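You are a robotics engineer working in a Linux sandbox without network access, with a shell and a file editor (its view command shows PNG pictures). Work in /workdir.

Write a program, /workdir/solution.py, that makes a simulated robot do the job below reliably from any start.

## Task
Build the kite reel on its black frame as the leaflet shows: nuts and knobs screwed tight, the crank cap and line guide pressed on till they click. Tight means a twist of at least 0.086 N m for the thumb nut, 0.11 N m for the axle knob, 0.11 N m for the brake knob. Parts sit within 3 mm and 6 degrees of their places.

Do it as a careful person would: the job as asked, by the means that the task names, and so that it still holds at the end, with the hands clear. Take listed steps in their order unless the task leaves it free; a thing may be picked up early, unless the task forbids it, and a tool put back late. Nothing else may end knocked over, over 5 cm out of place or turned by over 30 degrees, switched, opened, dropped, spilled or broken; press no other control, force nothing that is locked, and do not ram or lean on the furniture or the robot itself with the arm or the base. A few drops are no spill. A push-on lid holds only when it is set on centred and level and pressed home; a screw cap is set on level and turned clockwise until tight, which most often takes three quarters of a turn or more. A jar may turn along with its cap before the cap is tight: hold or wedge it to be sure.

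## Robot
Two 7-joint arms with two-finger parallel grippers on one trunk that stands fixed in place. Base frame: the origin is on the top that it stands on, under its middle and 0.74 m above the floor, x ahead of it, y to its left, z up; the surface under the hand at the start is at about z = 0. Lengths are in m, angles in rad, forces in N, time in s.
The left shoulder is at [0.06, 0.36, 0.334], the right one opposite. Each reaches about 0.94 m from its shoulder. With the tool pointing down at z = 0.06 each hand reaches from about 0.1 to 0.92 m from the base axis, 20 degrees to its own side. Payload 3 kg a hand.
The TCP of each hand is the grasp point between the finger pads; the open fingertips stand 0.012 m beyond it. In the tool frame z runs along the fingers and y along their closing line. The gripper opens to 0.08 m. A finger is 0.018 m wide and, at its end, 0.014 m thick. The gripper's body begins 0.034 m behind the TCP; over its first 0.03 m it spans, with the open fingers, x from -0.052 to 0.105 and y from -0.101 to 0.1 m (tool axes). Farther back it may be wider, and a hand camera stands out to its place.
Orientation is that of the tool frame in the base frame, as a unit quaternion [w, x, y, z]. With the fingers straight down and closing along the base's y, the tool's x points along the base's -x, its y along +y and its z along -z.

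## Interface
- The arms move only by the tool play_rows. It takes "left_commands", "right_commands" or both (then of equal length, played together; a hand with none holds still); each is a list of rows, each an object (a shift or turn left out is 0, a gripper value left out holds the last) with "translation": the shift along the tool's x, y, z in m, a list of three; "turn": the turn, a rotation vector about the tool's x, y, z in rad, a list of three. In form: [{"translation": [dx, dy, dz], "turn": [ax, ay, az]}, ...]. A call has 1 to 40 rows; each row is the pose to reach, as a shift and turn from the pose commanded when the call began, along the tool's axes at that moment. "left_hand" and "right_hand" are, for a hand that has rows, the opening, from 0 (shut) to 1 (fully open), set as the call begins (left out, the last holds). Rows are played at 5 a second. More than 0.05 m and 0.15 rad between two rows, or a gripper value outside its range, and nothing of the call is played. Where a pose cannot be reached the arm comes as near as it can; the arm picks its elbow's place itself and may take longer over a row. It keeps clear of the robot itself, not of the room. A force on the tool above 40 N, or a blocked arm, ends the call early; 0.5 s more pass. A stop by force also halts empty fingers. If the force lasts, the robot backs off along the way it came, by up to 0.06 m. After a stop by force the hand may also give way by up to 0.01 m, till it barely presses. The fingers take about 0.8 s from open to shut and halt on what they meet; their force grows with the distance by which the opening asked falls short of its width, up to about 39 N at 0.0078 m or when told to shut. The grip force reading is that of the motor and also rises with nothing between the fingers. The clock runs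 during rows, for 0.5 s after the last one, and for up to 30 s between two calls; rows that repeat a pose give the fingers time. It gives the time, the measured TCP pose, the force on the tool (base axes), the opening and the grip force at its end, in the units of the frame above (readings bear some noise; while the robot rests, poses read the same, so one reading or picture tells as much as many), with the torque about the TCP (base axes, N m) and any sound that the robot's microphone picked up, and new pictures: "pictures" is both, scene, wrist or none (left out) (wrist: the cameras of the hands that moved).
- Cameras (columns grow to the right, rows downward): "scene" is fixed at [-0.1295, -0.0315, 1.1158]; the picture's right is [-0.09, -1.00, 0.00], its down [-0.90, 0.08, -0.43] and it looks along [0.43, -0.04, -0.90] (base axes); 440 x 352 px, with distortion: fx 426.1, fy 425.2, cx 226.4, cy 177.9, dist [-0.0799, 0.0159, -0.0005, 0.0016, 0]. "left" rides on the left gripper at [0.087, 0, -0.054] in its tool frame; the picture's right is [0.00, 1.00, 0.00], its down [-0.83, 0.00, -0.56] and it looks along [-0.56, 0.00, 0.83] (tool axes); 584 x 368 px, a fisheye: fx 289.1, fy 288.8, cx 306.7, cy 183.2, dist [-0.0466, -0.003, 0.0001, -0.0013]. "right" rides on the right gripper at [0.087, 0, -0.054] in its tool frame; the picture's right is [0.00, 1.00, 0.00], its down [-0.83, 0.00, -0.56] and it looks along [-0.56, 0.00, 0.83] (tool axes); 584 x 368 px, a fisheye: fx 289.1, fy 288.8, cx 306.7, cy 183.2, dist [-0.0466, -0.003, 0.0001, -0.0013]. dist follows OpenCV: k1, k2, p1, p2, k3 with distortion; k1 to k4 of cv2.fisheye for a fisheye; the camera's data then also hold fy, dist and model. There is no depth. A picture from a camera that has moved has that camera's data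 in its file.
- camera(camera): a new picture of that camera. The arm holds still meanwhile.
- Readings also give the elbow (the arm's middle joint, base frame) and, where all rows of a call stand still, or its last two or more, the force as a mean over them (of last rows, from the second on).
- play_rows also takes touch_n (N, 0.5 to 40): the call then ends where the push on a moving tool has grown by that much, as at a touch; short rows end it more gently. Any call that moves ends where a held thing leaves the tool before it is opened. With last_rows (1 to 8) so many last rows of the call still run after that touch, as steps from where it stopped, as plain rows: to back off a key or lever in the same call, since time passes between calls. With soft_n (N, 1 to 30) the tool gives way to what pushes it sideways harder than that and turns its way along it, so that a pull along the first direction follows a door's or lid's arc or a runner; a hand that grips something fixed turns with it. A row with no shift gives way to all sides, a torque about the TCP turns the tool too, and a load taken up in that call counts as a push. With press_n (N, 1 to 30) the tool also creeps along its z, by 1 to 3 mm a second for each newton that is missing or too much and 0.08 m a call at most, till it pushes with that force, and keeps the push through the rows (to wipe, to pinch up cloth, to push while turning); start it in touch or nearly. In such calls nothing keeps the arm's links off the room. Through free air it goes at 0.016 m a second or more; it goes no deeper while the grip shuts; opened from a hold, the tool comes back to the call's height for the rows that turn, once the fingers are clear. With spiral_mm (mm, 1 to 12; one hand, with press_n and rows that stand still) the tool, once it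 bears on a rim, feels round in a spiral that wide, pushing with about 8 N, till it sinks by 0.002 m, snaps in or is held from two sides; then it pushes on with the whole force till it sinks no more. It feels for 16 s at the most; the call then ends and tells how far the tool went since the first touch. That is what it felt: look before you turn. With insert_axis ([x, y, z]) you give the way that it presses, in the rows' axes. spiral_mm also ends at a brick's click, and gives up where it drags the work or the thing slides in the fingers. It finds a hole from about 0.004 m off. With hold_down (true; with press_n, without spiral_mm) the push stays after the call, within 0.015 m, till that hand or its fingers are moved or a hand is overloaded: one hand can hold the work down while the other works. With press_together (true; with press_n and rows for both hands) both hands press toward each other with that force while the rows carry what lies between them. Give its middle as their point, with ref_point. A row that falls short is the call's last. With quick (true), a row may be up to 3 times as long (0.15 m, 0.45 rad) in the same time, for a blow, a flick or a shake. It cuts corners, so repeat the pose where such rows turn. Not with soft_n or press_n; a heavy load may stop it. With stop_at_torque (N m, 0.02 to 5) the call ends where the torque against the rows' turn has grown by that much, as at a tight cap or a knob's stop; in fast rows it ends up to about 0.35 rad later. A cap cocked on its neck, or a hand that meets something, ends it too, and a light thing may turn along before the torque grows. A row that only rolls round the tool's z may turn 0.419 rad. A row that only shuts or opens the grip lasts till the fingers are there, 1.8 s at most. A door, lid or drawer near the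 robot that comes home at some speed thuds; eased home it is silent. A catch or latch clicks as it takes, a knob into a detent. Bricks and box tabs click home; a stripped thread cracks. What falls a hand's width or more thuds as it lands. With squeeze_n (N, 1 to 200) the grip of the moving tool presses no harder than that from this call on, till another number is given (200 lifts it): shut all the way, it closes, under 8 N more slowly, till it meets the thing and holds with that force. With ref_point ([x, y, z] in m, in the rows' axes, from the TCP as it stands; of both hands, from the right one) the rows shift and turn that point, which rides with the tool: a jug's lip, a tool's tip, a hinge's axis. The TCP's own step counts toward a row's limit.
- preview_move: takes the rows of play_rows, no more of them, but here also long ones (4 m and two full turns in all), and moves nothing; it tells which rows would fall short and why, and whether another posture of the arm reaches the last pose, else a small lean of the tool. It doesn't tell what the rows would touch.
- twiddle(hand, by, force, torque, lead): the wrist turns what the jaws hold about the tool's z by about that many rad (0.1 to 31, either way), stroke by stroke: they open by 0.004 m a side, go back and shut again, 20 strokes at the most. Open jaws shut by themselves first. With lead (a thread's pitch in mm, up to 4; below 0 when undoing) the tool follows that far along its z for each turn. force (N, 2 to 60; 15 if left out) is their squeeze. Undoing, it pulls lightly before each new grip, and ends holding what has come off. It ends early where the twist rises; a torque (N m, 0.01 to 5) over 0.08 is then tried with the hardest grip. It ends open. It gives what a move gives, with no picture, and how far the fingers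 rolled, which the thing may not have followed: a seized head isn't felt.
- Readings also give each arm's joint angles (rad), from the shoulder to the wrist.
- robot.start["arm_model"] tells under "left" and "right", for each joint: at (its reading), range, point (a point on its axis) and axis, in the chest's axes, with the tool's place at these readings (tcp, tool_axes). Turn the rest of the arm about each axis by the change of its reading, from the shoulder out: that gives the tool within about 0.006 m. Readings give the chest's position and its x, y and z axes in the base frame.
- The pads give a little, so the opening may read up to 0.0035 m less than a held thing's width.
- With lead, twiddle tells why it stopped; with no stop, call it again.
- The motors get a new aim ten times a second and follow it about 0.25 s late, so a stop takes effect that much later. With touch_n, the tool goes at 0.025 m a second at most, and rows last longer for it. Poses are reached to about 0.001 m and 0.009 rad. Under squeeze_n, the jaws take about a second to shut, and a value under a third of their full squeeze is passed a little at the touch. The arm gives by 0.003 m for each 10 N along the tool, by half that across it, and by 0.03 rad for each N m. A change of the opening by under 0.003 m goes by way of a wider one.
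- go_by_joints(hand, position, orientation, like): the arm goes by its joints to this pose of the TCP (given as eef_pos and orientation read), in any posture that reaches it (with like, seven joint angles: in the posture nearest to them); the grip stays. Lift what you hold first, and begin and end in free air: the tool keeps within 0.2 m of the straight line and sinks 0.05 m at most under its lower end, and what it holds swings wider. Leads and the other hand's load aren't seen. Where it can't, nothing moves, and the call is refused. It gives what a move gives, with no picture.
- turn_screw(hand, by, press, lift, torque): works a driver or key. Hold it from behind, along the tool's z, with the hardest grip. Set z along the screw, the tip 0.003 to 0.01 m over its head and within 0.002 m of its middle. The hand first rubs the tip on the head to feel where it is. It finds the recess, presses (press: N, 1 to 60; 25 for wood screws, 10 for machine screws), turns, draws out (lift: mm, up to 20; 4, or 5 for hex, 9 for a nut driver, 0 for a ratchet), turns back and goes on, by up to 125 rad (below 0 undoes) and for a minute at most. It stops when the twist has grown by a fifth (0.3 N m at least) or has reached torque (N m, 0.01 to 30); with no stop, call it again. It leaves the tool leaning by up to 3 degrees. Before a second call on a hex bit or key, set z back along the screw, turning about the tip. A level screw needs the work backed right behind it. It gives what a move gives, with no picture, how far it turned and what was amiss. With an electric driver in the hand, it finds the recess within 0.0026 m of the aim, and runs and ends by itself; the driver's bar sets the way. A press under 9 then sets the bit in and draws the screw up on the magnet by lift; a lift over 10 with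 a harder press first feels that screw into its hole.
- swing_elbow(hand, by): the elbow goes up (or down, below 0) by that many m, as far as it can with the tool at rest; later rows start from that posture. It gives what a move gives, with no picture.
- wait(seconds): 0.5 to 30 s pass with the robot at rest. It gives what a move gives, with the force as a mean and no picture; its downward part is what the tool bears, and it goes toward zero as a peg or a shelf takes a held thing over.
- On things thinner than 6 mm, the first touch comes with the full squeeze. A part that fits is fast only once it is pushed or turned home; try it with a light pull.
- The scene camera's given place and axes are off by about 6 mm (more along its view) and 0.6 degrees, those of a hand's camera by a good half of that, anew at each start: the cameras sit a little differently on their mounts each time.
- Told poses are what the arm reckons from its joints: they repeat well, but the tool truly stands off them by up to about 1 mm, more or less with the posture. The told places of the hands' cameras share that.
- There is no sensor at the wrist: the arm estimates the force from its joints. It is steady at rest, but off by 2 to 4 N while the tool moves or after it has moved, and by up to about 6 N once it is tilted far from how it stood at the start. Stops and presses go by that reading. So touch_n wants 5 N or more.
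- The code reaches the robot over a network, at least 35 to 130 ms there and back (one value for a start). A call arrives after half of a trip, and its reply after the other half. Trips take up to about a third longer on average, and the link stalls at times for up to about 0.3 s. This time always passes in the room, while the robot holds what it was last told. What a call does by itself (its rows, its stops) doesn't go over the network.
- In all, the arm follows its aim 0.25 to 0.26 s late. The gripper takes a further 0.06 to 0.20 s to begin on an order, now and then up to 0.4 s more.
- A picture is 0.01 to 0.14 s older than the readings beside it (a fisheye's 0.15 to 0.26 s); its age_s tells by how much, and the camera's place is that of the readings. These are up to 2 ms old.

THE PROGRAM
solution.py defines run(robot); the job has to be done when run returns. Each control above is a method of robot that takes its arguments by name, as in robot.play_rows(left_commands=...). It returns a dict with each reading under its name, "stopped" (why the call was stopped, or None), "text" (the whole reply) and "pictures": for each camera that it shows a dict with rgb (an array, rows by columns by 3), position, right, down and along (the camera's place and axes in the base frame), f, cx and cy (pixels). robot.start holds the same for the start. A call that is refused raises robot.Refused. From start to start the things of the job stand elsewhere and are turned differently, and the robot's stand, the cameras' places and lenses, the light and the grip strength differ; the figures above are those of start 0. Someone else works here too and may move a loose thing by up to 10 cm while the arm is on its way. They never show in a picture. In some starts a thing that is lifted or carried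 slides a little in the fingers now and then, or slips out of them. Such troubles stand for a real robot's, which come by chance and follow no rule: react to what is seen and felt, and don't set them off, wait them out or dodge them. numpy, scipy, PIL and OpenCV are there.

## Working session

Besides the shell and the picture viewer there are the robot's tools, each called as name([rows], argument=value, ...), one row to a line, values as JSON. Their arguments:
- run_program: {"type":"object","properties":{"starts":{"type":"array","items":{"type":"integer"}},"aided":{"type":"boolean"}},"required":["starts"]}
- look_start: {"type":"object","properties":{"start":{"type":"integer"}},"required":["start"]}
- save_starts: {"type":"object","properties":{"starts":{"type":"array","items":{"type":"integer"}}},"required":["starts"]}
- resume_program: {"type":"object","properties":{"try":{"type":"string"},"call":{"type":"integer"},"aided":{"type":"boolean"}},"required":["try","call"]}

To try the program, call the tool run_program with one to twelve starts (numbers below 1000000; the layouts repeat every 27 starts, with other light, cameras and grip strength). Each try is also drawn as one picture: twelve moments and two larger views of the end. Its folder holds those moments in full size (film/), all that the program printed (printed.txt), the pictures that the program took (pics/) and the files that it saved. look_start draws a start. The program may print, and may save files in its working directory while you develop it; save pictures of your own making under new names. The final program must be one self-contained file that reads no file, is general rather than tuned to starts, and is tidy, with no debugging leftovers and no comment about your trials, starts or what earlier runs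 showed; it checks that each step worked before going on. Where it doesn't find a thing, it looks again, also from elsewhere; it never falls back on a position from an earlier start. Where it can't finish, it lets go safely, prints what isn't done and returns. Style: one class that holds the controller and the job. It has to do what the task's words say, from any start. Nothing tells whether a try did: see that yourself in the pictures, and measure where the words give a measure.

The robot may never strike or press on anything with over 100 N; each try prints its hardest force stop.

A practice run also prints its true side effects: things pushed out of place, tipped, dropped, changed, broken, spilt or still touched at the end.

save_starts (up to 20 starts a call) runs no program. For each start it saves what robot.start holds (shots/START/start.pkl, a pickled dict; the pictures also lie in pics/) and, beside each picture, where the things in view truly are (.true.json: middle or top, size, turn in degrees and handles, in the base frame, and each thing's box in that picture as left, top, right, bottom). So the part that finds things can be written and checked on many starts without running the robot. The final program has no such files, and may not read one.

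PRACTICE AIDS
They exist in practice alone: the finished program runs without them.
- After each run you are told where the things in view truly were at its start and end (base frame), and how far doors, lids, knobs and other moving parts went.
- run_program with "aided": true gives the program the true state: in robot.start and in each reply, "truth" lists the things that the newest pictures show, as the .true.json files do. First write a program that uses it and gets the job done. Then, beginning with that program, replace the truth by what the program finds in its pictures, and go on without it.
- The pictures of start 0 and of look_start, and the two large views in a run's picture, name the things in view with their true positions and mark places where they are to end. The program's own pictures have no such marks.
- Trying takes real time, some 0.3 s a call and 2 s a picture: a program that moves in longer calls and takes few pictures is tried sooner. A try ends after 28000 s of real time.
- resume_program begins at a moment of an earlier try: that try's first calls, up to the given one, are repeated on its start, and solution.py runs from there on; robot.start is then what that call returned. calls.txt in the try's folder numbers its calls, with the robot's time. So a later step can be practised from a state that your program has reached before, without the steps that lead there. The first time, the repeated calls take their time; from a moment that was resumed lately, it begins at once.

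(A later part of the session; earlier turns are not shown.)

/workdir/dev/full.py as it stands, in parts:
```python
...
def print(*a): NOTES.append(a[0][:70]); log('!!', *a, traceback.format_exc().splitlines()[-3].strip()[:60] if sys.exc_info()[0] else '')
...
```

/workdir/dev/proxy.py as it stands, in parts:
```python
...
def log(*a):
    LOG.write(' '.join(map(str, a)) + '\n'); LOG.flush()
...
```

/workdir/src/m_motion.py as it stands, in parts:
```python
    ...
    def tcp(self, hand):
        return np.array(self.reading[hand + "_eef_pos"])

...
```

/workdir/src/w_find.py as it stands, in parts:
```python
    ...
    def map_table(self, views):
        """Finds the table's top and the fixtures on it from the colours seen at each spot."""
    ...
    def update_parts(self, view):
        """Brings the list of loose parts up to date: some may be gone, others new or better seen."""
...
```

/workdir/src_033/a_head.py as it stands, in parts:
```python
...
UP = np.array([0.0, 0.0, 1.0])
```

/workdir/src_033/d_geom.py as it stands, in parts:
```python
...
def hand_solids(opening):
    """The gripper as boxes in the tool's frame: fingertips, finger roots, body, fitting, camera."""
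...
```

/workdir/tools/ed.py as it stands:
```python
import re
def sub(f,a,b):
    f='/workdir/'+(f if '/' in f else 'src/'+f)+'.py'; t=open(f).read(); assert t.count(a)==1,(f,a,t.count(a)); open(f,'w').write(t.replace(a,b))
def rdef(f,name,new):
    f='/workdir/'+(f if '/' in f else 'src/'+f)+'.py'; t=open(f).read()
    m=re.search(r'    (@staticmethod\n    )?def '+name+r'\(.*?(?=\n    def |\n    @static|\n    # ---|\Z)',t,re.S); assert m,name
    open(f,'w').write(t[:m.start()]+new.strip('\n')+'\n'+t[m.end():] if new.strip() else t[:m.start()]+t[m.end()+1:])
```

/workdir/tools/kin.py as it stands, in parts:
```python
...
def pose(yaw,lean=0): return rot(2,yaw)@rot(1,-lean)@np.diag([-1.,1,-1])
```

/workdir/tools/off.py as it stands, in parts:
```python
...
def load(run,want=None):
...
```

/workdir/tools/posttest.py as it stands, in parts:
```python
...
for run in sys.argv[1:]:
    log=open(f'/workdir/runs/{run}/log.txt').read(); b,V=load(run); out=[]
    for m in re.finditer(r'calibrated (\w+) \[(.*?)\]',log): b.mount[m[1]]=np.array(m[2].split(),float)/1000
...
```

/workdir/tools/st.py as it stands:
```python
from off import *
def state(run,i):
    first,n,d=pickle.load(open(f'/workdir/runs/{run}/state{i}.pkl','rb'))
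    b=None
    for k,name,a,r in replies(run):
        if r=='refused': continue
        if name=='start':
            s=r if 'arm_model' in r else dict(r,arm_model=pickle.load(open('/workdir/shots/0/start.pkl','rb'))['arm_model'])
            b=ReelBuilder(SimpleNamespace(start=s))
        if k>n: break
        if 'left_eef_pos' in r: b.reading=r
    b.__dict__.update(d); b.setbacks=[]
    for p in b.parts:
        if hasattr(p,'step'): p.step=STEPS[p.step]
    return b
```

```bash
cd /workdir; cat src/v_vision.py src/w_find.py
```

```text
    # ---------------------------------------------------------------- cameras

    def make_view(self, hand, picture):
        """Bundles a hand camera's picture with its lens, its told place and the tool's pose."""
        axes = np.array([picture["right"], picture["down"], picture["along"]], float).T
        axes = Rotation.from_matrix(axes).as_matrix()
        image = cv2.GaussianBlur(picture["rgb"].astype(np.float32), (0, 0), 0.6)
        colours, lightness = name_colours(image)
        return SimpleNamespace(
            hand=hand, axes=axes, place=np.array(picture["position"], float),
            focus=np.array([picture["f"], picture["fy"]]),
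            middle=np.array([picture["cx"], picture["cy"]]), dist=np.array(picture["dist"]),
            image=image, colours=colours, lightness=lightness, tcp=self.tcp(hand),
            tool=axes @ CAMERA_AXES.T, opening=self.width(hand), held=self.held[hand],
            time=self.reading["time"])

    def look(self, hand):
        self.call("wait", seconds=0.5)
        return self.make_view(hand, self.robot.camera(camera=hand)["pictures"][hand])

    def eye(self, view):
        """The camera's true place and axes: the told ones, corrected by the calibration."""
        mount = self.mount[view.hand]
        return (view.place + view.axes @ mount[:3],
                view.axes @ Rotation.from_rotvec(mount[3:]).as_matrix())

    def project(self, view, points):
        place, axes = self.eye(view)
        local = (points - place) @ axes
        across = np.hypot(local[..., 0], local[..., 1]) + 1e-12
        angle = np.arctan2(across, local[..., 2])
        bent = angle * np.polyval(np.r_[view.dist[::-1], 1.0], np.minimum(angle, 1.4) ** 2)
        return local[..., :2] * (bent / across)[..., None] * view.focus + view.middle

    def on_plane(self, view, pixels, height):
        """Where the rays of these pixels meet the level plane at that height."""
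        flat = (np.asarray(pixels, float) - view.middle) / view.focus
        bent = np.linalg.norm(flat, axis=-1) + 1e-12
        angle = bent
        for _ in range(8):
            angle = bent / np.polyval(np.r_[view.dist[::-1], 1.0], angle ** 2)
        place, axes = self.eye(view)
        rays = np.concatenate([flat * (np.sin(angle) / bent)[..., None],
                               np.cos(angle)[..., None]], -1) @ axes.T
        return place + rays * ((height - place[2]) / np.minimum(rays[..., 2], -1e-3))[..., None]

    def in_sight(self, view, points, past_load=True):
        """Which points lie in the picture, hidden neither by the hand nor by what it holds."""
        pixels = self.project(view, points)
        rows, columns = view.image.shape[:2]
        seen = ((pixels > 3) & (pixels < [columns - 4, rows - 4])).all(-1)
        seen &= np.linalg.norm((pixels - view.middle) / view.focus, axis=-1) < LENS_CIRCLE
        place = self.eye(view)[0]
        gripper = hand_solids(view.opening)[:-1] + [0, 0, 0.001, 0.001, 0, 0.001]
        seen &= ~hidden((points - view.tcp) @ view.tool, (place - view.tcp) @ view.tool, gripper)
        if view.held and past_load:
            origin, axes = view.tcp + view.tool @ view.held.offset, view.tool @ view.held.axes
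            seen &= ~hidden((points - origin) @ axes, (place - origin) @ axes,
                            grown(SHAPES[view.held.part.kind], 0.002))
        return seen

    # ---------------------------------------------------------------- fitting shapes to edges

    def outline(self, view, solids, pose, cover=(), past_load=True):
        """The points and tangents of the solids' edges that this view can see."""
        axes = pose_axes(pose)
        place = (self.eye(view)[0] - pose[:3]) @ axes
        points, tangents = edges_of(solids, place)
        seen = ~hidden(points, place, np.vstack([solids, *cover]))
        seen &= self.in_sight(view, pose[:3] + points @ axes.T, past_load)
        return points[seen], tangents[seen]

    def profiles(self, view, points, tangents, poses, steps):
        """Edge strength across each outline point, at these steps in pixels, for each pose."""
        axes = np.swapaxes(pose_axes(poses), -1, -2)
        world = poses[..., None, :3] + points @ axes
        pixels = self.project(view, world)
        along = self.project(view, world + 1e-4 * tangents @ axes) - pixels
        normals = along[..., ::-1] * [1, -1] / (np.linalg.norm(along, axis=-1)[..., None] + 1e-12)
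        spots = (pixels[..., None, :] + normals[..., None, :] * steps[:, None]).astype(np.float32)
        spots = spots.reshape((len(poses), -1, 2) if poses.ndim > 1 else (-1, len(steps), 2))
        colours = cv2.remap(view.image, spots, None, cv2.INTER_CUBIC, None, cv2.BORDER_REPLICATE)
        colours = colours.reshape(pixels.shape[:-1] + (len(steps), 3))
        change = (colours[..., 2:, :] - colours[..., :-2, :]) / (steps[2] - steps[0])
        grey = change.mean(-1)
        strength = np.sqrt(grey ** 2 + 2 * ((change - grey[..., None]) ** 2).sum(-1))
        return pixels, normals, strength / (colours.mean((-1, -2))[..., None] + 40)

    def best_pose(self, view, solids, poses, cover=(), past_load=True):
        """Of several poses, the one whose outline lies best on the picture's edges."""
        middle = poses[len(poses) // 2]
        points, tangents = self.outline(view, solids, middle, cover, past_load)
        if len(points) < 8:
            return middle, 0.0
        thin = slice(None, None, 1 + len(points) // 250)
        strength = self.profiles(view, points[thin], tangents[thin], poses,
                                 np.array([-1.0, 0.0, 1.0]))[2][..., 0]
        scores = (strength / (strength + 0.06)).mean(-1)
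        return poses[scores.argmax()], scores.max()

    def match(self, view, solids, pose, reach, cover=(), past_load=True):
        """Pairs each outline point with the strongest edge within reach pixels of it."""
        points, tangents = self.outline(view, solids, pose, cover, past_load)
        if len(points) < 4:
            return None
        steps = np.arange(-reach - 1, reach + 1.01, 0.5)
        pixels, normals, strength = self.profiles(view, points, tangents, pose, steps)
        before, here, after = strength[:, :-2], strength[:, 1:-1], strength[:, 2:]
        steps = steps[2:-2]
        peaks = here * (here >= before) * (here > after)
        rows = np.arange(len(points))
        best = rows, (peaks * np.exp(-0.5 * (steps / reach) ** 2)).argmax(1)
        curve = np.minimum(before[best] - 2 * here[best] + after[best], -1e-9)
        shift = steps[best[1]] + 0.25 * np.clip((before[best] - after[best]) / curve, -1, 1)
        return SimpleNamespace(view=view, points=points, normals=normals,
                               pixels=pixels + normals * shift[:, None],
                               weights=peaks[best] ** 2 / (peaks[best] ** 2 + 0.04 ** 2))

    def solve(self, matches, pose, prior, spread, scale):
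        """Robust least squares for a pose; also gives the share of the outline that lies on an edge."""
        pose, spread, free = pose.copy(), np.asarray(spread, float), np.flatnonzero(spread)
        strengths = np.concatenate([m.weights for m in matches])

        def misses(guess):
            axes = pose_axes(guess)
            return np.concatenate([((self.project(m.view, guess[:3] + m.points @ axes.T) - m.pixels)
                                    * m.normals).sum(1) for m in matches])

        miss = misses(pose)
        slopes = np.array([(misses(pose + 1e-5 * np.eye(6)[k]) - miss) / 1e-5 for k in free]).T
        for softness in (3.0, 1.5, 1.0, 1.0):
            weights = strengths / (1 + (miss / (scale * softness)) ** 2) ** 2
            stiffness = slopes.T @ (slopes * weights[:, None]) + np.diag(spread[free] ** -2.0)
            pull = slopes.T @ (weights * miss) + (pose - prior)[free] / spread[free] ** 2
            pose[free] -= np.linalg.solve(stiffness, pull)
            miss = misses(pose)
        return pose, float(np.mean(strengths * (np.abs(miss) < 0.9)))

    def fit(self, views, solids, pose, spread, cover=(), reach=3.0, past_load=True):
        """Refines the pose of the solids on the edges in these views; also gives the fit's worth."""
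        prior, worth = pose.copy(), 0.0
        for reach, scale in ((reach, reach / 2), (2.0, 0.9), (1.5, 0.6)):
            matches = [m for view in views
                       if (m := self.match(view, solids, pose, reach, cover, past_load))]
            if not matches:
                return prior, 0.0
            pose, worth = self.solve(matches, pose, prior, spread, scale)
        return pose, worth


    # ---------------------------------------------------------------- finding things

    def map_table(self, views):
        """Finds the table's top and the fixtures on it from the colours seen at each spot."""
        votes = np.full(TABLE_GRID.shape[:2] + (4,), 1e-9)
        for view in views:
            seen = self.in_sight(view, TABLE_GRID)
            at = tuple(self.project(view, TABLE_GRID[seen]).round().astype(int).T[::-1])
            colours, dark = view.colours[at], view.lightness[at] < -0.4
            votes[seen] += (np.c_[(colours == WOOD) & ~dark, colours == BROWN,
                                  dark & np.isin(colours, (GREY, BROWN)), np.ones(len(dark))]
                            / np.linalg.norm(TABLE_GRID[seen] - view.place, axis=1)[:, None] ** 4)
        wood, brown, dark = np.moveaxis(votes[..., :3] / votes[..., 3:], -1, 0)
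        patches = ndimage.label(ndimage.binary_opening(wood > 0.75, np.ones((5, 5))))[0]
        ours = patches == np.bincount(patches[patches > 0]).argmax()
        top = np.zeros(ours.shape, np.uint8)
        cv2.fillConvexPoly(top, cv2.convexHull(np.argwhere(ours)[:, ::-1].astype(np.int32)), 1)
        self.edge_distance = ndimage.distance_transform_edt(np.pad(top, 1))[1:-1, 1:-1] * CELL
        self.wall = TABLE_GRID[top > 0][:, 0].max() + 0.01
        half_turn = np.radians(np.arange(-90, 90, 1.5))
        jig, worth = self.locate(dark * top, 0.0317, 0.1718, half_turn)
        if worth < 0.4:
            raise RuntimeError("the frame is not in sight")
        ends = [make_pose(jig[:3] + 0.0472 * heading(yaw + np.pi / 2), yaw)
                for yaw in (jig[3], wrap(jig[3] + np.pi))]
        near = sorted(views, key=lambda view: np.linalg.norm(view.place - jig[:3]))[:3]
        upper = np.vstack([SHAPES[kind] for kind in FRAME_KINDS[1:]])
        frame = max(ends, key=lambda pose: sum(
            self.best_pose(view, upper, pose_grid(pose, 0.01, 0.001))[1] for view in near))
        self.fixtures = [thing(kind, frame, "fixed") for kind in FRAME_KINDS]
        brown[np.abs((TABLE_GRID - jig[:3]) @ heading(jig[3])) < 0.045] = 0
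        stand, worth = self.locate(brown * top, 0.019, 0.019, half_turn[30:90:5])
        if worth > 0.15:
            self.fixtures.append(thing("stand", stand, "fixed"))
        foot, worth = self.locate((1 - wood) * (self.edge_distance > 0.04), 0.02, 0.212,
                                  half_turn[40:80], open_back=True)
        if worth > 0.5:
            foot[:3] -= 0.02 * heading(foot[3])
            self.fixtures.append(thing("leaflet", foot, "fixed"))

    @staticmethod
    def locate(shares, a, b, yaws, open_back=False):
        """The pose of a rectangle with half sides a and b that is fullest, with least round it."""
        span = np.arange(-int((b + 0.03) / CELL), int((b + 0.03) / CELL) + 1) * CELL
        spots = np.stack(np.meshgrid(span, span, 0.0, indexing="ij"), -1)[:, :, 0]
        best = None, -1.0
        for yaw in yaws:
            x, y, _ = np.moveaxis(spots @ rot(2, yaw), -1, 0)
            outside = np.maximum(np.abs(x) - a, np.abs(y) - b)
            inner = np.clip(0.5 - outside / CELL, 0, 1)
            ring = (1 - inner) * (outside < 0.016) * ((x < a) | (not open_back))
            scores = cv2.filter2D(shares, -1, inner / inner.sum() - ring / ring.sum(),
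                                  borderType=cv2.BORDER_CONSTANT)
            if scores.max() > best[1]:
                best = make_pose(TABLE_GRID.reshape(-1, 3)[scores.argmax()], yaw), scores.max()
        return best

    def table_margin(self, position):
        """How far inside the table's edge this spot lies."""
        cell = ((position[..., :2] - TABLE_GRID[0, 0, :2]) / CELL).round().astype(int)
        cell = np.clip(cell, 0, np.array(TABLE_GRID.shape[:2]) - 1)
        return self.edge_distance[cell[..., 0], cell[..., 1]]

    def covers(self, view, points, item, margin=0.0):
        """Which points this thing hides from the camera."""
        axes = pose_axes(item.pose)
        return hidden((points - item.pose[:3]) @ axes, (self.eye(view)[0] - item.pose[:3]) @ axes,
                      grown(SHAPES[item.kind], margin))

    def open_floor(self, view, height=0.0):
        """Each pixel's spot at this height, and whether the hand and the reel leave it in sight."""
        rows, columns = view.colours.shape
        ground = self.on_plane(view, np.dstack(np.meshgrid(np.arange(columns), np.arange(rows))), height)
        coarse = ground[1::3, 1::3]
        clear = self.in_sight(view, coarse)
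        for item in self.fixtures + self.fitted():
            clear[clear] = ~self.covers(view, coarse[clear], item, 0.002)
        return ground, cv2.resize(clear.astype(np.uint8), (columns, rows), None, 0, 0, 0) > 0

    def patches(self, view, clear):
        """The patches of a part's colour that have wood round them, each with its box of pixels."""
        fringe = ndimage.binary_dilation(np.isin(view.colours, (RED, TEAL, BLUE, GREEN)), iterations=3)
        for colour in set(COLOURS.values()):
            mask = (view.colours == colour) & clear
            if colour == GREY:
                mask = (mask | (view.colours == BROWN) & clear) & ~fringe
            for box, blob in blobs_in(mask, 3):
                ring = ndimage.binary_dilation(blob, iterations=5) & clear[box]
                ring &= ~ndimage.binary_dilation(blob, iterations=2)
                wood = ring & (view.colours[box] == WOOD)
                rim = ndimage.binary_dilation(blob) & ~blob
                if (blob.sum() > 14 and mask[box][blob].mean() > 0.3 and clear[box][rim].mean() > 0.7
                        and wood.sum() > max(0.65 * ring.sum(), 4 * blob.sum() ** 0.5)):
                    lightness = view.lightness[box]
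                    yield colour, box, blob, np.median(lightness[blob]) - np.median(lightness[wood])

    def sightings(self, view, ground, clear):
        """The parts that rest on the table, as far as this view tells."""
        fixtures = cKDTree(self.obstacles(self.fixtures)[:, :2])
        for colour, box, blob, lightness in self.patches(view, clear):
            middle = ground[box][blob].mean(0)
            kinds = [kind for kind in self.at_large(COLOURS) if COLOURS[kind] == colour
                     and (colour != GREY or (kind in BLACK_KINDS) == (lightness < -0.53))]
            if not (kinds and self.well_seen(view, middle)):
                continue
            away = np.linalg.norm(middle - view.place)
            part = max((self.compare(view, kind, ground[box], blob, clear[box]) for kind in kinds),
                       key=lambda guess: guess.worth)
            if part.kind in RINGS and "bearing" in kinds:
                sealed, contrast = self.find_seal(view, make_pose(middle_of(part) * [1, 1, 0]))
                if contrast > 0.1:
                    part.kind, part.pose = "bearing", sealed
                elif "spacer" in kinds and not toppled(part.pose):
                    part.kind = "bearing" if contrast > 0.045 or away > 0.3 and lightness < 0.15 else "spacer"
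            if (part.worth > (0.68 if colour == GREY else 0.55) and self.table_margin(part.pose) > 0.01
                    and fixtures.query(part.pose[:2])[0] > RADIUS[part.kind] - 0.008):
                part.trust, part.view = (part.worth - 0.4) / away, view
                yield part

    @staticmethod
    def well_seen(view, spot):
        return np.linalg.norm(spot - view.place) < min(0.62, 2.1 * view.place[2])

    def update_parts(self, view):
        """Brings the list of loose parts up to date: some may be gone, others new or better seen."""
        ground, clear = self.open_floor(view)
        for part in self.loose():
            points = part.pose[:3] + top_points(SHAPES[part.kind][:1]) @ pose_axes(part.pose).T
            if self.well_seen(view, part.pose[:3]) and self.in_sight(view, points).all():
                at = tuple(self.project(view, points).round().astype(int).T[::-1])
                if (clear[at] & (view.colours[at] == WOOD)).mean() > 0.85:
                    self.forget(part)
        for seen in self.sightings(view, ground, clear):
            rivals = [part for part in self.loose()
                      if distance(part.pose, seen.pose) < RADIUS[part.kind] + RADIUS[seen.kind] - 0.004]
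            if all(seen.trust > part.trust * (0.3 if distance(part.pose, seen.pose) > 0.008
                                              and view.time > part.view.time + 60 else 0.8)
                   for part in rivals):
                self.find_yaw(view, seen)
                for part in rivals:
                    self.forget(part)
                self.parts.append(seen)

    def find_yaw(self, view, part):
        """Turns a flange or the line guide until its studs, pin or sides lie on the picture's edges."""
        if part.kind in SYMMETRY and not toppled(part.pose):
            solids = SHAPES[part.kind]
            cut = 3 * (part.kind != "line guide")
            poses = [make_pose(part.pose[:3], yaw) for yaw in np.arange(0, SYMMETRY[part.kind], 0.07)]
            part.pose = max((self.best_pose(view, solids[cut:], pose_grid(pose, 0.001, 0.001, 0.02, 0.02),
                                            [solids[:cut]]) for pose in poses), key=lambda found: found[1])[0]

    def loose(self, kind=None):
        return [part for part in self.parts if part.state == "loose" and kind in (None, part.kind)]

    def fitted(self, kind=None):
        return [part for part in self.parts if part.state == "fitted" and kind in (None, part.kind)]

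    def at_large(self, kinds):
        """Those of these kinds of which a part is neither fitted nor held."""
        return [kind for kind in kinds if COUNT[kind] > sum(
            part.kind == kind and part.state != "loose" for part in self.parts)]

    def missing(self, kind):
        return COUNT[kind] > sum(part.kind == kind for part in self.parts)

    def forget(self, part):
        self.parts = [other for other in self.parts if other is not part]

    def find_seal(self, view, pose):
        """The nearby pose at which a bearing's seal would be darkest beside its rings, and by how much."""
        poses = pose_grid(pose, 0.004, 0.0005)
        circle = np.array([heading(angle) for angle in np.arange(0, 6.28, 0.4)])
        rings = np.array([0.0056, 0.0076, 0.0096])[:, None, None] * circle + 0.007 * UP
        pixels = self.project(view, poses[:, None, :3] + rings.reshape(-1, 3)).astype(np.float32)
        inner, seal, outer = np.split(cv2.remap(view.lightness, pixels, None, cv2.INTER_LINEAR), 3, 1)
        contrasts = np.percentile((inner + outer) / 2 - seal, 35, axis=1)
        return poses[contrasts.argmax()], contrasts.max()

    def attitudes(self, kind):
        """The yaws and tilts at which a part may rest; only a small one that was dropped may topple."""
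        angles = [(yaw, 0.0, 0.0) for yaw in np.arange(8 if kind == "line guide" else 1) * np.pi / 8]
        if kind in self.dropped and kind not in LARGE:
            angles += [(yaw, np.pi, 0.0) for yaw, _, _ in angles if kind in (*BLIND_HOLED, "line guide")]
            angles += [(yaw, *tilts) for yaw in YAWS for tilts in LYING.get(kind, [(np.pi / 2, 0.0)])]
        return angles

    def hole_score(self, views, kind, pose):
        """Above 0 where the views show a hole in the part's foot and none in its top, else below."""
        axes, score = pose_axes(pose), 0.0
        spots = np.array([radius * heading(angle) for radius in (0.001, 0.0055) for angle in YAWS[::3]])
        for view, (height, sense) in product(views, ((0.0, -1), (HEIGHT[kind], 1))):
            points = pose[:3] + (spots + height * UP) @ axes.T
            sight = self.eye(view)[0] - points[0]
            facing = sense * sight @ axes[:, 2] / np.linalg.norm(sight)
            if facing > 0.3 and self.in_sight(view, points).all():
                pixels = self.project(view, points[None]).astype(np.float32)
                hole, face = np.split(cv2.remap(view.lightness, pixels, None, cv2.INTER_LINEAR)[0], 2)
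                score -= sense * facing * np.clip(np.median(face) - np.median(hole) - 0.15, -0.15, 0.15)
        return score

    def resting_in(self, views, kinds, spot):
        """The kind and pose of the part that rests near this spot, and how well they fit the views."""
        fits = []
        for kind, angles in ((kind, angles) for kind in kinds for angles in self.attitudes(kind)):
            solids, rest = SHAPES[kind], resting_pose(kind, spot, angles)
            pose = self.best_pose(views[0], solids, pose_grid(rest, 0.005, 0.001))[0]
            pose = self.fit(views, solids, pose, [0.003, 0.003, 0.001, 0.2, 0, 0])[0]
            score = worth = np.mean([self.fit([view], solids, pose, [0.001, 0.001, 0, 0, 0, 0], reach=2.0)[1]
                                     for view in views])
            if kind in BLIND_HOLED:
                score += 0.6 * self.hole_score(views, kind, pose)
            elif kind == "bearing" and not toppled(pose):
                score += 0.3 * np.sign(max(self.find_seal(view, rest)[1] for view in views) - 0.1)
            fits.append((score, kind, np.r_[pose[:2], rest[2], pose[3:]], worth))
        return max(fits, key=lambda found: found[0])[1:]

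    def compare(self, view, kind, ground, blob, clear):
        """Rests a part of this kind where the patch is, and rates how well their outlines agree."""
        thin = (slice(None, None, 1 + len(blob) // 70),) * 2
        ground, blob, clear = ground[thin], blob[thin], clear[thin]
        place, middle = self.eye(view)[0], ground[blob].mean(0)
        best = thing(kind, None, "loose", worth=-1.0)
        for angles in self.attitudes(kind):
            share = SHAPES[kind][0, 5] / 2 / (place[2] - middle[2])
            part = thing(kind, resting_pose(kind, middle + share * (place - middle) * [1, 1, 0], angles), "loose")
            for step in range(4):
                shape = self.covers(view, ground, part)
                if step < 3 and (shape & clear).any():
                    part.pose[:3] += (1 - share) * (middle - ground[shape & clear].mean(0))
            part.worth = ((shape & blob).sum() / ((shape | blob) & clear).sum()
                          * min(1.0, 1.5 * (shape & clear).sum() / max(1, shape.sum())))
            best = max(best, part, key=lambda guess: guess.worth)
        return best
```

```bash
cd /workdir/tools; cat > e3.py <<'E'
from ed import *
rdef('m_motion','hand_gap','''
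    @staticmethod
    def hand_gap(position, axes, opening, points):
        """The least distance between the points and the gripper on its way down to this pose."""
        points, gap = points[(np.abs(points[:, :2] - position[:2]) < 0.17).all(1)], 0.025
        x, y, a, b, _, front = hand_solids(opening).T
        for depth in (0, 0.01, 0.02, 0.035, 0.05, 0.07, 0.1) if axes[2, 2] > -0.999 else (0,):
            local = (points - depth * UP - position) @ axes
            local = local[(np.abs(local[:, :2]) < 0.13).all(1) & (local[:, 2] < 0.04)][:, None]
            outside = np.stack([np.abs(local[..., 0] - x) - a, np.abs(local[..., 1] - y) - b,
                                local[..., 2] - front], -1)
            gaps = np.linalg.norm(np.maximum(outside, 0), axis=-1) + np.minimum(outside.max(-1), 0)
            gap = gaps.min(initial=gap)
            if gap < 0:
                break
        return gap
''')
E
python3 e3.py; cat off.py; cat t1.py | head -40; cat geo.py; cat ../dev/full.py; cat ../dev/proxy.py; ls ../runs | tail -30
```

```text
# offline: rebuild views from a run's replies with the current sources
import sys,pickle,cv2,numpy as np
sys.path.insert(0,'/workdir/tools')
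import build
from pic import replies
np.set_printoptions(precision=2,suppress=True,linewidth=170)
exec(compile(build.text(),'sol','exec'))
def load(run,want=None):
    b=None; V={}
    for n,name,a,r in replies(run):
        if r=='refused': continue
        if name=='start':
            st=r if 'arm_model' in r else dict(r,arm_model=pickle.load(open('/workdir/shots/0/start.pkl','rb'))['arm_model'])
            b=ReelBuilder(SimpleNamespace(start=st))
        if 'left_eef_pos' in r: b.reading=r
        if name=='camera' and a['camera']!='scene' and (want is None or want(n)):
            V[n]=b.make_view(a['camera'],r['pictures'][a['camera']]); V[n].truth=r.get('truth'); V[n].n=n
    return b,V
def draw(b,v,solids,pose,cover=(),k=3,size=None,past_load=True,dots=True):
    P,T=b.outline(v,solids,pose,cover,past_load); uv=b.project(v,pose[:3]+P@pose_axes(pose).T)
    im=cv2.resize(np.clip(v.image,0,255).astype(np.uint8)[:,:,::-1],None,fx=k,fy=k,interpolation=cv2.INTER_CUBIC)
    q=((uv+.5)*k-.5).round().astype(int)
    if dots:
        for x,y in q: im[y:y+1+(k>3),x:x+1+(k>3)]=(0,255,0)
    if size:
        c=(q.min(0)+q.max(0))/2 if len(q) else np.array([292,184])*k
        im=cv2.getRectSubPix(im,size,tuple(map(float,np.round(c))))
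    return im[::-1,::-1].copy()
def sheet(L,cols,f='/workdir/view/m.png'):
    L=list(L)
    while len(L)%cols: L.append(L[0]*0)
    cv2.imwrite(f,np.vstack([np.hstack(L[i:i+cols]) for i in range(0,len(L),cols)]))
from off import *
b,V=load('032_start64',lambda n:207<n<425)
i,n,d=pickle.load(open('/workdir/runs/032_start64/state0.pkl','rb')); b.__dict__.update(d)
b.parts=[p for p in b.parts if p.kind!='spacer']; b.dropped={'spacer'}
for ns in ((264,270,284),(317,320,323),(337,340,356),(247,410,413)):
    b.parts=[p for p in b.parts if p.kind!='spacer']
    b.outlooks=lambda s: iter([V[n] for n in ns])
    b.search_frame('spacer',0.07)
    for p in b.loose('spacer'):
        print(ns,middle_of(p)*1000,floor_of(p),p.worth)
        print('   ',b.resting_in([V[n] for n in ns],['spacer','bearing'],np.r_[middle_of(p)[:2],floor_of(p)]))
for n in (264,270,284,317,323,356): print(n,[(f,(middle_of(p)*1000).round(),round(p.worth,2)) for f in FRAME_FLOORS for p in b.perched(V[n],'spacer',b.fixtures[0],f)])
# geometric dry run of the planning on the true layouts
from plantest import *
TR[10]=[t for t in TR[10] if t['name']!='reel frame']+[dict(name='reel frame',centre=[0.285,-0.157,0.048],yaw=-90)]
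class Geo(ReelBuilder):
    def pick(self,part,plan):
        self.notes.append(desc(part,plan)+('T' if plan.tipping else '')+('S' if plan.opening==FULL_OPENING else ''))
        part.state='held'
        self.reading=dict(self.reading,**{plan.hand+'_eef_pos':np.r_[(part.pose[:3]+plan.reach)[:2],.17],plan.hand+'_orientation':np.roll(Rotation.from_matrix(plan.axes).as_quat(),1)})
        self.held[plan.hand]=SimpleNamespace(part=part,offset=plan.offset,axes=plan.part_axes,width=plan.width,yaw=tool_yaw(plan.axes),lean=plan.lean,tipping=plan.tipping)
    def put_aside(self,hand):
        held=self.held[hand]; lean,height,sink=self.setting(held)
        for position,axes,pose in self.set_down_ways(hand,lean,height):
            held.part.pose,held.part.state,self.held[hand]=pose,'loose',None; self.notes.append(f'->({pose[0]:.2f},{pose[1]:.2f})'); return
        raise RuntimeError('no room')
    def search(self,kind): raise LookupError('missing '+kind)
    def examine(self,part): part.trust=np.inf
def make(s):
    b=prep(s); b.__class__=Geo; b.notes=[]; b.wall=b.A[0]+.445
    for p in b.parts: p.trust=np.inf
    return b
def dry(b,event=None):
    b.make_room()
    for i,st in enumerate(STEPS):
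        if st.kind=="brake knob": b.turned_reel(np.pi)
        if event: event(b,i)
        if b.loose(st.kind):
            b.dropped={k for k in b.dropped if not b.missing(k)}
            plan,p=b.choose(st); b.forget(p)
            if plan.cost>4: b.notes.append('dear '+desc(p,plan))
        else:
            b.notes.append('(no '+st.kind+')')
            if not any(b.placing(h,st,np.array([0,0.05*(st.kind=='spool'),GRIPS[st.kind][1]+.012]),tool_axes(np.pi/2).T) for h in SIDE): b.notes.append('NO PLACING')
        b.parts.append(thing(st.kind,b.seat(st),'fitted',step=st))
if __name__=='__main__':
  for s in map(int,sys.argv[1:]):
    b=make(s); t0=time.time()
    try: dry(b)
    except (RuntimeError,LookupError) as e: b.notes.append(f'FAIL {e}')
    print(s,b.A[:2],' '.join(b.notes),f'[{time.time()-t0:.0f}s]',flush=True)
import time, traceback
NAMES = {'reel spacer': 'spacer', 'line spool': 'spool', 'ball bearing': 'bearing'}
exec(open('/workdir/dev/conf.py').read())
class Dev(ReelBuilder):
    def look(self, hand):
        self.call('wait', seconds=0.5)
        r = self.robot.camera(camera=hand); self.truth = r.get('truth', []) or []
        v = self.make_view(hand, r['pictures'][hand]); v.n = self.robot.n
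        return v
    def true(self, kind, pose):
        T = [t for t in self.truth if NAMES.get(t['name'], t['name']) == kind]
        return min(T, key=lambda t: np.linalg.norm(np.array(t['centre']) - pose[:3]), default=None)
    def at(self): return f"#{self.robot.n} t{self.reading['time']:.0f} r{time.time() - self.t0:.0f}"
    def calibrate(self, hand, views):
        super().calibrate(hand, views); t = self.true('reel frame', self.frame)
        log('calibrated', hand, self.mount[hand] * 1000, self.frame * 1000, t and (t['centre'], t['yaw']), self.at())
    def get_ready(self):
        super().get_ready()
        log('ready', [f.kind for f in self.fixtures[5:]], [(p.kind, *(p.pose[:2] * 1000).round().astype(int).tolist(), round(p.trust, 1)) for p in self.parts], self.at())
    def pick(self, part, plan):
        log(' pick', part.kind, part.pose[:4] * 1000, plan.hand, 'yaw', round(np.degrees(tool_yaw(plan.axes))), 'lean', plan.lean, 'open', round(plan.opening, 3), self.at())
        super().pick(part, plan); h = self.held[plan.hand]; t = self.true(part.kind, h.part.pose)
        log('  held', h.part.pose[:4] * 1000, t and (t['centre'], t['yaw']), 'offset', h.offset * 1000, 'seen', getattr(h, 'seen', 0) * 1000.0, 'w', h.width, self.at())
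    def fit(self, views, solids, pose, spread, *a, **k):
        p, w = super().fit(views, solids, pose, spread, *a, **k)
        who = sys._getframe(1).f_code.co_name
        if who == '<genexpr>': who = sys._getframe(2).f_code.co_name
        if who not in ('frame_in', 'resting_in', '<listcomp>'): log('    fit', who, [getattr(v, 'n', 0) for v in views], (p - pose)[:4] * 1000, round(w, 2))
        return p, w
    def seen_in_hand(self, view):
        o = super().seen_in_hand(view); t = self.true(view.held.part.kind, view.tcp)
        log('    in hand', o * 1000, t and ((np.array(t['centre']) - view.tcp) @ view.tool * 1000, t['tilt']))
        return o
    def measure_post(self, views, step):
        p = super().measure_post(views, step); log('  post', step.post, (p - self.seat(step) * [1, 1, 0, 1, 0, 0])[:4] * 1000, self.at()); return p
    def measure_reel(self):
        view = super().measure_reel(); hand = view.hand; t = self.true('studded flange', self.frame); u = self.true('crank flange', self.frame)
        log('  reel', hand, self.frame[:2] * 1000, round(np.degrees(self.reel_yaw), 1), [(t['centre'], t['yaw'] - 90) for t in (t, u) if t and t['centre'][2] > .04], self.at()); return view
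    def resting_in(self, views, kinds, spot):
        k, p, w = super().resting_in(views, kinds, spot); t = self.true(k, p)
        log('  RESTS', [v.n for v in views], k, p[:3] * 1000, np.degrees(p[3:]).round(), round(w, 2), t and (t['centre'], t['yaw'], t['tilt']), self.at()); return k, p, w

    def lower(self, hand, height, force=6):
        super().lower(hand, height, force); log('  lower to', round(height * 1000, 1), 'foot', round(self.foot(hand) * 1000, 1))
    def put_aside(self, hand):
        log(' put aside', self.at()); super().put_aside(hand)
    def search(self, kind):
        log(' search', kind, self.at()); super().search(kind)
    def set_opening(self, hand, opening):
        before = self.reading[hand + '_ft_torque'][2], self.width(hand)
        super().set_opening(hand, opening)
        if sys._getframe(1).f_code.co_name == 'screw_tight': self.twists.append(round(before[0] - self.reading[hand + '_ft_torque'][2], 2))
    def screw_tight(self, *a):
        self.twists = []
        try: super().screw_tight(*a)
        finally: log('  twists', self.twists, self.at())
    def inspect(self, part):
        r = super().inspect(part); t = self.true(part.kind, part.pose)
        log('  fitted', part.kind, r[:3] * 1000, t and (t['centre'], t['foot_top_z'], t['yaw'], t['tilt']), self.at())
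        return r

    def fit_part(self, step):
        i = next(k for k, s in enumerate(STEPS) if s is step)
        if i != self.step_no: self.step_no = i; self.n_setbacks = 0; self.save(i)
        log('== step', i, step.kind, self.at())
        return super().fit_part(step)
    def recover(self):
        self.n_setbacks += 1
        if self.n_setbacks > MAX_SETBACKS: self.n_setbacks = -9; raise LookupError('dev limit')
        super().recover()
    def save(self, i):
        d = {a: v for a, v in self.__dict__.items() if a not in ('robot', 'reading', 'rng', 'get_ready', 'make_room', 'fit_part')}
        d['parts'] = [SimpleNamespace(**{**vars(p), 'view': SimpleNamespace(time=p.view.time)}) if hasattr(p, 'view') else p for p in d['parts']]
        d['parts'] = [SimpleNamespace(**{**vars(p), 'step': next(k for k, s in enumerate(STEPS) if s is p.step)}) if hasattr(p, 'step') else p for p in d['parts']]
        pickle.dump((i, self.robot.n, d), open(f'state{i}.pkl', 'wb')); log('saved', i, self.robot.n)
NOTES = []
def print(*a): NOTES.append(a[0][:70]); log('!!', *a, traceback.format_exc().splitlines()[-3].strip()[:60] if sys.exc_info()[0] else '')
def run(robot):
    first = 0
    if RESUME:
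        first, n, d = pickle.load(open(RESUME, 'rb'))
        robot.start['arm_model'] = pickle.load(open('/workdir/shots/0/start.pkl', 'rb'))['arm_model']
        b = Dev(Proxy(robot, n)); b.__dict__.update(d)
        for p in b.parts:
            if hasattr(p, 'step'): p.step = STEPS[p.step]
    else: b = Dev(Proxy(robot))
    b.t0 = time.time(); b.n_setbacks = 0; b.truth = []; b.step_no = -1
    try:
        if RESUME:
            b.get_ready = lambda: None
            if first > 0: b.make_room = lambda: None
            fit = b.fit_part; b.fit_part = lambda step: None if any(step is s for s in STEPS[:first]) else fit(step)
        b.build()
        sys.stdout.write(f'ended at step {b.step_no} {b.at()} {NOTES[-3:]}\n')
    except Exception as e:
        log(traceback.format_exc()); sys.stdout.write(f'FAILED step {b.step_no} {e!r} {b.at()}\n')
import pickle, sys, os
np.set_printoptions(precision=2, suppress=True, linewidth=170)
LOG = open('log.txt', 'w')
def log(*a):
    LOG.write(' '.join(map(str, a)) + '\n'); LOG.flush()
class Proxy:
    def __init__(s, robot, first=0):
        s._r = robot; s.start = robot.start; s.Refused = robot.Refused; s.n = first; s.f = open('replies.pkl', 'wb'); s.truth = {}
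        pickle.dump((first, 'start', {}, robot.start), s.f)
    def __getattr__(s, name):
        def go(**k):
            try:
                r = getattr(s._r, name)(**k)
            except s.Refused as e:
                log('   REFUSED', name, str(e)[:300]); pickle.dump((s.n, name, k, 'refused'), s.f); raise
            s.n += 1
            pickle.dump((s.n, name, k, r), s.f); s.f.flush()
            h = k.get('hand') or k.get('camera') or ('left' if 'left_commands' in k else 'right')
            extra = [l for l in r['text'].splitlines() if not l.startswith(('left_', 'right_', 'chest', 'time', 'truth', 'Picture', 'picture', 'stops so far', 'head pan')) and 'joints allow' not in l]
            if name != 'wait' and name != 'camera' and (r.get('stopped') or name == 'twiddle' or extra or 'press_n' in k or 'touch_n' in k):
                log(f'   #{s.n}', name, {a: b for a, b in k.items() if 'commands' not in a and a not in ('position', 'like', 'orientation')}, np.array(r[h + '_eef_pos']) * 1000, 'F', r[h + '_ft_force'], 'T', r[h + '_ft_torque'], 'w', r[h + '_grip_width'], ' | '.join(extra).replace("; the commanded pose now lies on the row's line, as far along as the tool got", '').replace('the force on the tool changed by as much as was asked', 'TOUCH')[:420])
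            return r
        return go
027_start16
027_start2
028_start0
028_start11
028_start15
028_start24
029_start1
029_start14
029_start15
029_start24
030_start1
030_start14
030_start15
030_start24
031_start108
031_start118
031_start126
031_start128
032_start59
032_start63
032_start64
032_start67
033_start101
033_start126
033_start56
033_start68
033_start73
033_start76
033_start80
033_start91
```

```bash
cd /workdir/tools; cat > t5.py <<'E'
from st import *
import time
for run in sys.argv[1:]:
    t=time.time()
    first,n,d=pickle.load(open(f'/workdir/runs/{run}/state0.pkl','rb'))
    b,V=load(run,lambda k:k<n)
    S=[v for v in V.values() if v.tcp[2]>0.3][:12]
    b.map_table(S); b.frame=b.fixtures[0].pose; b.frame[:]=d['frame']; b.mount=d['mount']; b.reel_yaw=d['reel_yaw']
    for v in S: b.update_parts(v)
    line=[l for l in open(f'/workdir/runs/{run}/log.txt') if l.startswith('ready')][0]
    old=eval(line[line.index('] [')+2:line.index(' #')])
    new=[(p.kind,*(p.pose[:2]*1000).round()) for p in b.parts]
    same=lambda a,c:a[0]==c[0] and np.hypot(a[1]-c[1],a[2]-c[2])<8
    print(run,len(old),len(new),'lost',[o for o in old if not any(same(o,x) for x in new)],'new',[x for x in new if not any(same(o,x) for o in old)],round(time.time()-t),flush=True)
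E
export OMP_NUM_THREADS=1; (python3 t5.py 033_start101 033_start126 033_start56 033_start68 031_start108 031_start118 > g1.txt 2>&1 &) ; python3 t5.py 033_start73 033_start76 033_start80 033_start91 031_start128 032_start59 032_start63; sleep 5; cat g1.txt
```

```text
033_start73 14 14 lost [] new [] 18
033_start76 14 14 lost [] new [] 11
033_start80 14 14 lost [] new [] 11
033_start91 14 14 lost [] new [] 12
031_start128 14 14 lost [] new [] 12
032_start59 14 14 lost [] new [] 13
032_start63 14 14 lost [] new [] 14
033_start101 14 14 lost [] new [] 15
033_start126 14 14 lost [] new [] 15
033_start56 14 14 lost [] new [] 12
033_start68 14 14 lost [] new [] 15
031_start108 14 14 lost [] new [] 14
031_start118 14 14 lost [] new [] 12
```

```bash
cd /workdir/runs; grep -n -B12 -A12 "does not get tight" 033_start101/log.txt | cut -c1-260; echo; grep -n -B6 -A3 "^!!" 033_start68/log.txt | cut -c1-240
```

```text
165-   #651 play_rows {'touch_n': 10} [  71.3 -127.9   18.1] F [-2.4, -0.1, -0.2] T [0.13, -0.3, 0.21] w 0.0327 
166-    fit seen_in_hand [654] [0.44 0.4  0.   0.  ] 0.82
167-    in hand [-0.66  0.44 18.2 ] (array([-0.97,  0.17,  9.1 ]), 0)
168-  held [  70.89 -127.87    0.      0.  ] ([0.071, -0.127, 0.009], -152.0) offset [-0.13  0.   18.2 ] seen [-0.66  0.44 18.2 ] w 0.0178 #656 t831 r810
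169-    fit seen_in_hand [661] [-0.31 -0.36  0.    0.  ] 0.77
170-    in hand [-0.9 -0.1 18.2] (array([-0.54,  0.32, 10.2 ]), 0)
171-   #663 play_rows {'touch_n': 6} [ 297.8 -147.1   86.6] F [-1.1, 0.6, 1.4] T [0.09, -0.04, 0.1] w 0.0178 stopped in row 6 (left hand): TOUCH
172-  lower to 65.6 foot 68.4
173-    fit inspect [672, 676] [ 0.61 -0.04  0.33  0.  ] 0.74
174-  fitted thumb nut [ 298.3  -147.48   69.33] ([0.298, -0.147, 0.077], [0.069, 0.086], 84.0, 0) #676 t854 r840
175-   #687 play_rows {'touch_n': 10} [ 297.7 -147.3   87.3] F [-0.8, -0.2, -1.0] T [0.1, -0.12, 0.06] w 0.0268 
176-  twists [-0.07, 0.0, -0.02, 0.0, 0.04, 0.01, 0.04, 0.0, -0.01, 0.01, 0.01, -0.03, 0.02, -0.1, 0.03, 0.0, 0.01, -0.05, 0.02, 0.04, 0.01, -0.02, 0.0, -0.03, -0.02, 0.04, 0.02, 0.0, -0.04, 0.0, 0.04, -0.05, 0.03, 0.04, -0.03, 0.02, -0.01, 0.06, 0.08, 0.06, 0
177:!! Trying again: the thumb nut does not get tight. File "solution.py", line 1547, in screw_tight
178-== step 6 thumb nut #856 t1168 r1429
179-    fit measure_reel [860] [ 0.82  0.97 -0.17  6.57] 0.7
180-  reel left [ 335.32 -161.15] 97.5 [([0.335, -0.161, 0.052], -143.0), ([0.335, -0.161, 0.083], -264.0)] #860 t1171 r1433
181-    fit inspect [868, 872] [ 1.13 -0.35 -2.51  0.  ] 0.72
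182-  fitted thumb nut [ 298.3  -146.14   63.99] ([0.298, -0.146, 0.072], [0.064, 0.081], 56.0, 0) #872 t1183 r1439
183-   #880 play_rows {'touch_n': 10} [ 297.6 -145.6   82. ] F [-2.7, -0.6, -1.5] T [0.08, -0.25, 0.13] w 0.0267 
184-  twists [0.06, -0.01, -0.09, 0.01, 0.01, 0.04, -0.01, 0.09, 0.06, 0.1, 0.07, 0.06, 0.01, -0.03, 0.11, 0.1, 0.07, 0.17, 0.05, -0.02, 0.14, 0.09, 0.08, 0.1, 0.16, 0.16] #959 t1324 r1608
185-    fit inspect [965, 969] [ 0.19 -0.04  0.11  0.  ] 0.76
186-  fitted thumb nut [ 298.36 -143.82   64.11] ([0.298, -0.144, 0.072], [0.064, 0.081], 49.0, 0) #969 t1332 r1613
187-saved 7 969
188-== step 7 thumb nut #969 t1332 r1613
189-    fit measure_reel [974] [ 0.37  0.37 -0.03 -3.1 ] 0.7

153-  reel right [286.99 189.32] 100.5 [([0.285, 0.19, 0.052], -19.0), ([0.286, 0.19, 0.083], -260.0)] #676 t926 r870
154-    fit measure_post [684, 688] [ 0.85 -0.15  0.39  0.  ] 0.81
155-    fit measure_post [684, 688] [ 0.47  0.08 -0.11  0.  ] 0.81
156-    fit measure_post [684, 688] [ 0.85 -0.15  0.39  0.  ] 0.81
157-  post stud 1 [ 0.85 -0.15  0.39  0.  ] #688 t942 r884
158- pick thumb nut [404.15  22.94  -0.     0.  ] right yaw 45 lean 0.0 open 0.033 #688 t942 r884
159:!! Trying again: the thumb nut is no longer where it was. File "solution.py", line 1344, in find_again
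160-== step 6 thumb nut #701 t958 r897
161-    fit measure_reel [705] [-0.16  0.06 -0.22 -8.62] 0.77
162-  reel right [286.83 189.38] 100.5 [([0.285, 0.19, 0.052], -19.0), ([0.286, 0.19, 0.083], -260.0)] #705 t962 r902
--
175-   #749 play_rows {'touch_n': 6} [247.7 203.4  89.9] F [0.6, -0.3, 0.7] T [-0.02, 0.02, 0.22] w 0.0178 stopped in row 5 (right hand): TOUCH
176-  lower to 65.6 foot 71.6
177-   #750 play_rows {'press_n': 10, 'spiral_mm': 2} [244.5 202.7  85.1] F [2.6, -2.0, 5.7] T [0.07, 0.18, 0.06] w 0.0178 the right tool went since the first touch: [-0.0029, -0.0013, -0.0041]
178-   #752 play_rows {'touch_n': 6} [244.4 203.7  85.1] F [2.4, -0.5, 7.1] T [-0.11, 0.15, 0.03] w 0.0178 
179-  lower to 65.6 foot 66.8
180-    fit inspect [761, 765] [ 0.14 -0.08  0.18  0.  ] 0.18
181:!! Trying again: the thumb nut is not on its stud 1. File "solution.py", line 1591, in inspect
182-== step 6 thumb nut #768 t1053 r1026
183- search thumb nut #768 t1053 r1026
184-    fit measure_reel [772] [ 0.5  -0.4  -0.12  0.21] 0.78
--
189-  RESTS [829, 836, 847] thumb nut [251.24 199.31  73.6 ] [40. 90.  0.] 0.7 ([0.257, 0.193, 0.073], 43.0, 90) #847 t1185 r1127
190- pick thumb nut [251.24 199.31  73.6  697.65] left yaw -35 lean -0.5 open 0.029 #847 t1185 r1133
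191-    fit find_again [855, 859] [  0.26   0.33   1.39 -12.13] 0.53
192-   #861 play_rows {'touch_n': 10} [255.8 193.4  82.8] F [2.0, -0.8, 3.6] T [0.01, 0.04, -0.16] w 0.0299 
193-  held [250.51 199.64  73.6  765.51] ([0.257, 0.193, 0.073], 43.0) offset [ 3.09  2.06 10.7 ] seen 0.0 w 0.0209 #864 t1214 r1158
194- put aside #864 t1214 r1158
195:!! Trying again: the thumb nut slipped out of the fingers. File "solution.py", line 473, in after_move
196-== step 6 thumb nut #873 t1229 r1179
197-  RESTS [882, 888, 894] thumb nut [411.07 -38.94  15.9 ] [  0. 180.   0.] 0.74 ([0.41, -0.038, 0.009], -96.0, 180) #894 t1263 r1204
198- pick thumb nut [411.07 -38.94  15.9    0.11] left yaw -60 lean 0.42 open 0.026 #894 t1263 r1206
--
408-   #2149 play_rows {'touch_n': 10} [286.  282.8  46.6] F [-0.4, -0.2, 1.1] T [-0.02, 0.06, 0.21] w 0.0218 heard: snap | stopped in row 4 (right hand): TOUCH
409-  lower to 15.8 foot 21.8
410-    fit inspect [2158, 2162] [ 0.31 -0.32 -0.08  0.  ] 0.7
411-  fitted line guide [286.51 281.73  21.92] ([0.285, 0.281, 0.04], [0.021, 0.06], -89.0, 0) #2162 t3210 r3505
412-    fit measure_reel [2167] [-0.28 -0.15 -0.3   3.35] 0.69
413-  reel right [286.14 189.79] 178.9 [([0.285, 0.19, 0.052], 59.0), ([0.285, 0.19, 0.083], -182.0)] #2167 t3220 r3512
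414:!! The reel is built. 
```

```bash
cd /workdir/runs; grep -h "twists" 033_start101/log.txt | cut -c1-700; cat ../tools/trace.py; grep -n "^== step [5-8]\|fitted thumb" 033_start101/log.txt | cut -c1-200
```

```text
  twists [-0.07, 0.0, -0.02, 0.0, 0.04, 0.01, 0.04, 0.0, -0.01, 0.01, 0.01, -0.03, 0.02, -0.1, 0.03, 0.0, 0.01, -0.05, 0.02, 0.04, 0.01, -0.02, 0.0, -0.03, -0.02, 0.04, 0.02, 0.0, -0.04, 0.0, 0.04, -0.05, 0.03, 0.04, -0.03, 0.02, -0.01, 0.06, 0.08, 0.06, 0.06, 0.05, 0.01, 0.16, 0.03, 0.04, 0.02, 0.06, 0.11, 0.07, 0.08, 0.06, 0.07, 0.1, 0.01, 0.09] #855 t1166 r1428
  twists [0.06, -0.01, -0.09, 0.01, 0.01, 0.04, -0.01, 0.09, 0.06, 0.1, 0.07, 0.06, 0.01, -0.03, 0.11, 0.1, 0.07, 0.17, 0.05, -0.02, 0.14, 0.09, 0.08, 0.1, 0.16, 0.16] #959 t1324 r1608
  twists [0.0, -0.06, 0.01, -0.01, -0.08, 0.04, 0.0, -0.03, 0.07, -0.01, -0.01, -0.04, 0.08, 0.04, 0.04, 0.09, 0.01, 0.02, 0.04, 0.0, -0.04, 0.05, 0.03, -0.09, 0.13, 0.14, 0.03, 0.01, 0.09, 0.12, 0.06, 0.0, 0.04, 0.03, 0.08, 0.09, 0.15, 0.12, 0.11] #1222 t1705 r2133
  twists [-0.02, -0.01, -0.03, 0.01, -0.03, -0.04, -0.02, -0.03, -0.01, 0.04, -0.02, 0.01, 0.03, 0.02, -0.03, 0.0, 0.01, 0.0, -0.02, -0.02, 0.01, 0.03, 0.03, -0.01, 0.0, 0.17, 0.06, 0.09, 0.05, 0.03, 0.1, 0.07, 0.07, 0.11, 0.1, 0.12, 0.11] #1447 t2049 r2636
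  twists [0.08, 0.03, 0.01, 0.02, 0.11, 0.04, 0.0, -0.04, -0.02, -0.02, 0.15, 0.03, 0.04, 0.04, 0.15, 0.04, 0.15, 0.07, 0.08, 0.05, 0.1, 0.06, 0.07, 0.1, 0.09, 0.1, 0.0, 0.02, 0.16, 0.1, 0.18, 0.13, 0.16] #1622 t2335 r2987
  twists [0.03, 0.0, -0.04, -0.02, -0.02, 0.05, -0.05, -0.02, -0.02, 0.01, 0.02, 0.22, 0.19, 0.22, 0.25, 0.15] #2013 t2897 r3514
from off import *
import sys
run,a0,a1=sys.argv[1],int(sys.argv[2]),int(sys.argv[3]); kind=sys.argv[4] if len(sys.argv)>4 else None
for n,name,a,r in replies(run):
    if r=='refused' or not a0<=n<=a1: continue
    T=[(t['centre'],t['tilt']) for t in r.get('truth') or [] if t['name']==kind]
    if name=='camera': print(n,'camera',T); continue
    if name=='wait': continue
    h=a.get('hand') or ('left' if 'left_commands' in a else 'right')
    R=Rotation.from_quat(np.roll(r[h+'_orientation'],-1)).as_matrix()
    print(n,name,h,np.array(r[h+'_eef_pos'])*1000,'yaw',round(np.degrees(tool_yaw(R))),'lean',round(np.degrees(np.arccos(-R[2,2]))),'w',r[h+'_grip_width'],'F',r[h+'_ft_force'],'ff',r[h+'_finger_force'],r['stopped'] or '',T)
116:== step 5 bearing #471 t590 r549
145:== step 6 thumb nut #589 t748 r739
155:== step 6 thumb nut #614 t777 r764
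174:  fitted thumb nut [ 298.3  -147.48   69.33] ([0.298, -0.147, 0.077], [0.069, 0.086], 84.0, 0) #676 t854 r840
178:== step 6 thumb nut #856 t1168 r1429
182:  fitted thumb nut [ 298.3  -146.14   63.99] ([0.298, -0.146, 0.072], [0.064, 0.081], 56.0, 0) #872 t1183 r1439
186:  fitted thumb nut [ 298.36 -143.82   64.11] ([0.298, -0.144, 0.072], [0.064, 0.081], 49.0, 0) #969 t1332 r1613
188:== step 7 thumb nut #969 t1332 r1613
198:== step 7 thumb nut #994 t1363 r1635
208:== step 7 thumb nut #1015 t1386 r1651
218:== step 7 thumb nut #1037 t1412 r1672
236:  fitted thumb nut [ 337.48 -200.95   69.34] ([0.337, -0.201, 0.077], [0.069, 0.086], 107.0, 0) #1097 t1476 r1729
240:  fitted thumb nut [ 333.65 -198.97   64.71] ([0.333, -0.199, 0.072], [0.064, 0.081], 72.0, 0) #1232 t1713 r2140
242:== step 8 thumb nut #1232 t1713 r2140
266:  fitted thumb nut [ 371.38 -140.55   69.32] ([0.371, -0.141, 0.077], [0.069, 0.086], 162.0, 0) #1325 t1829 r2249
270:  fitted thumb nut [ 371.1  -141.95   64.29] ([0.37, -0.143, 0.072], [0.064, 0.081], 130.0, 0) #1457 t2057 r2643
```

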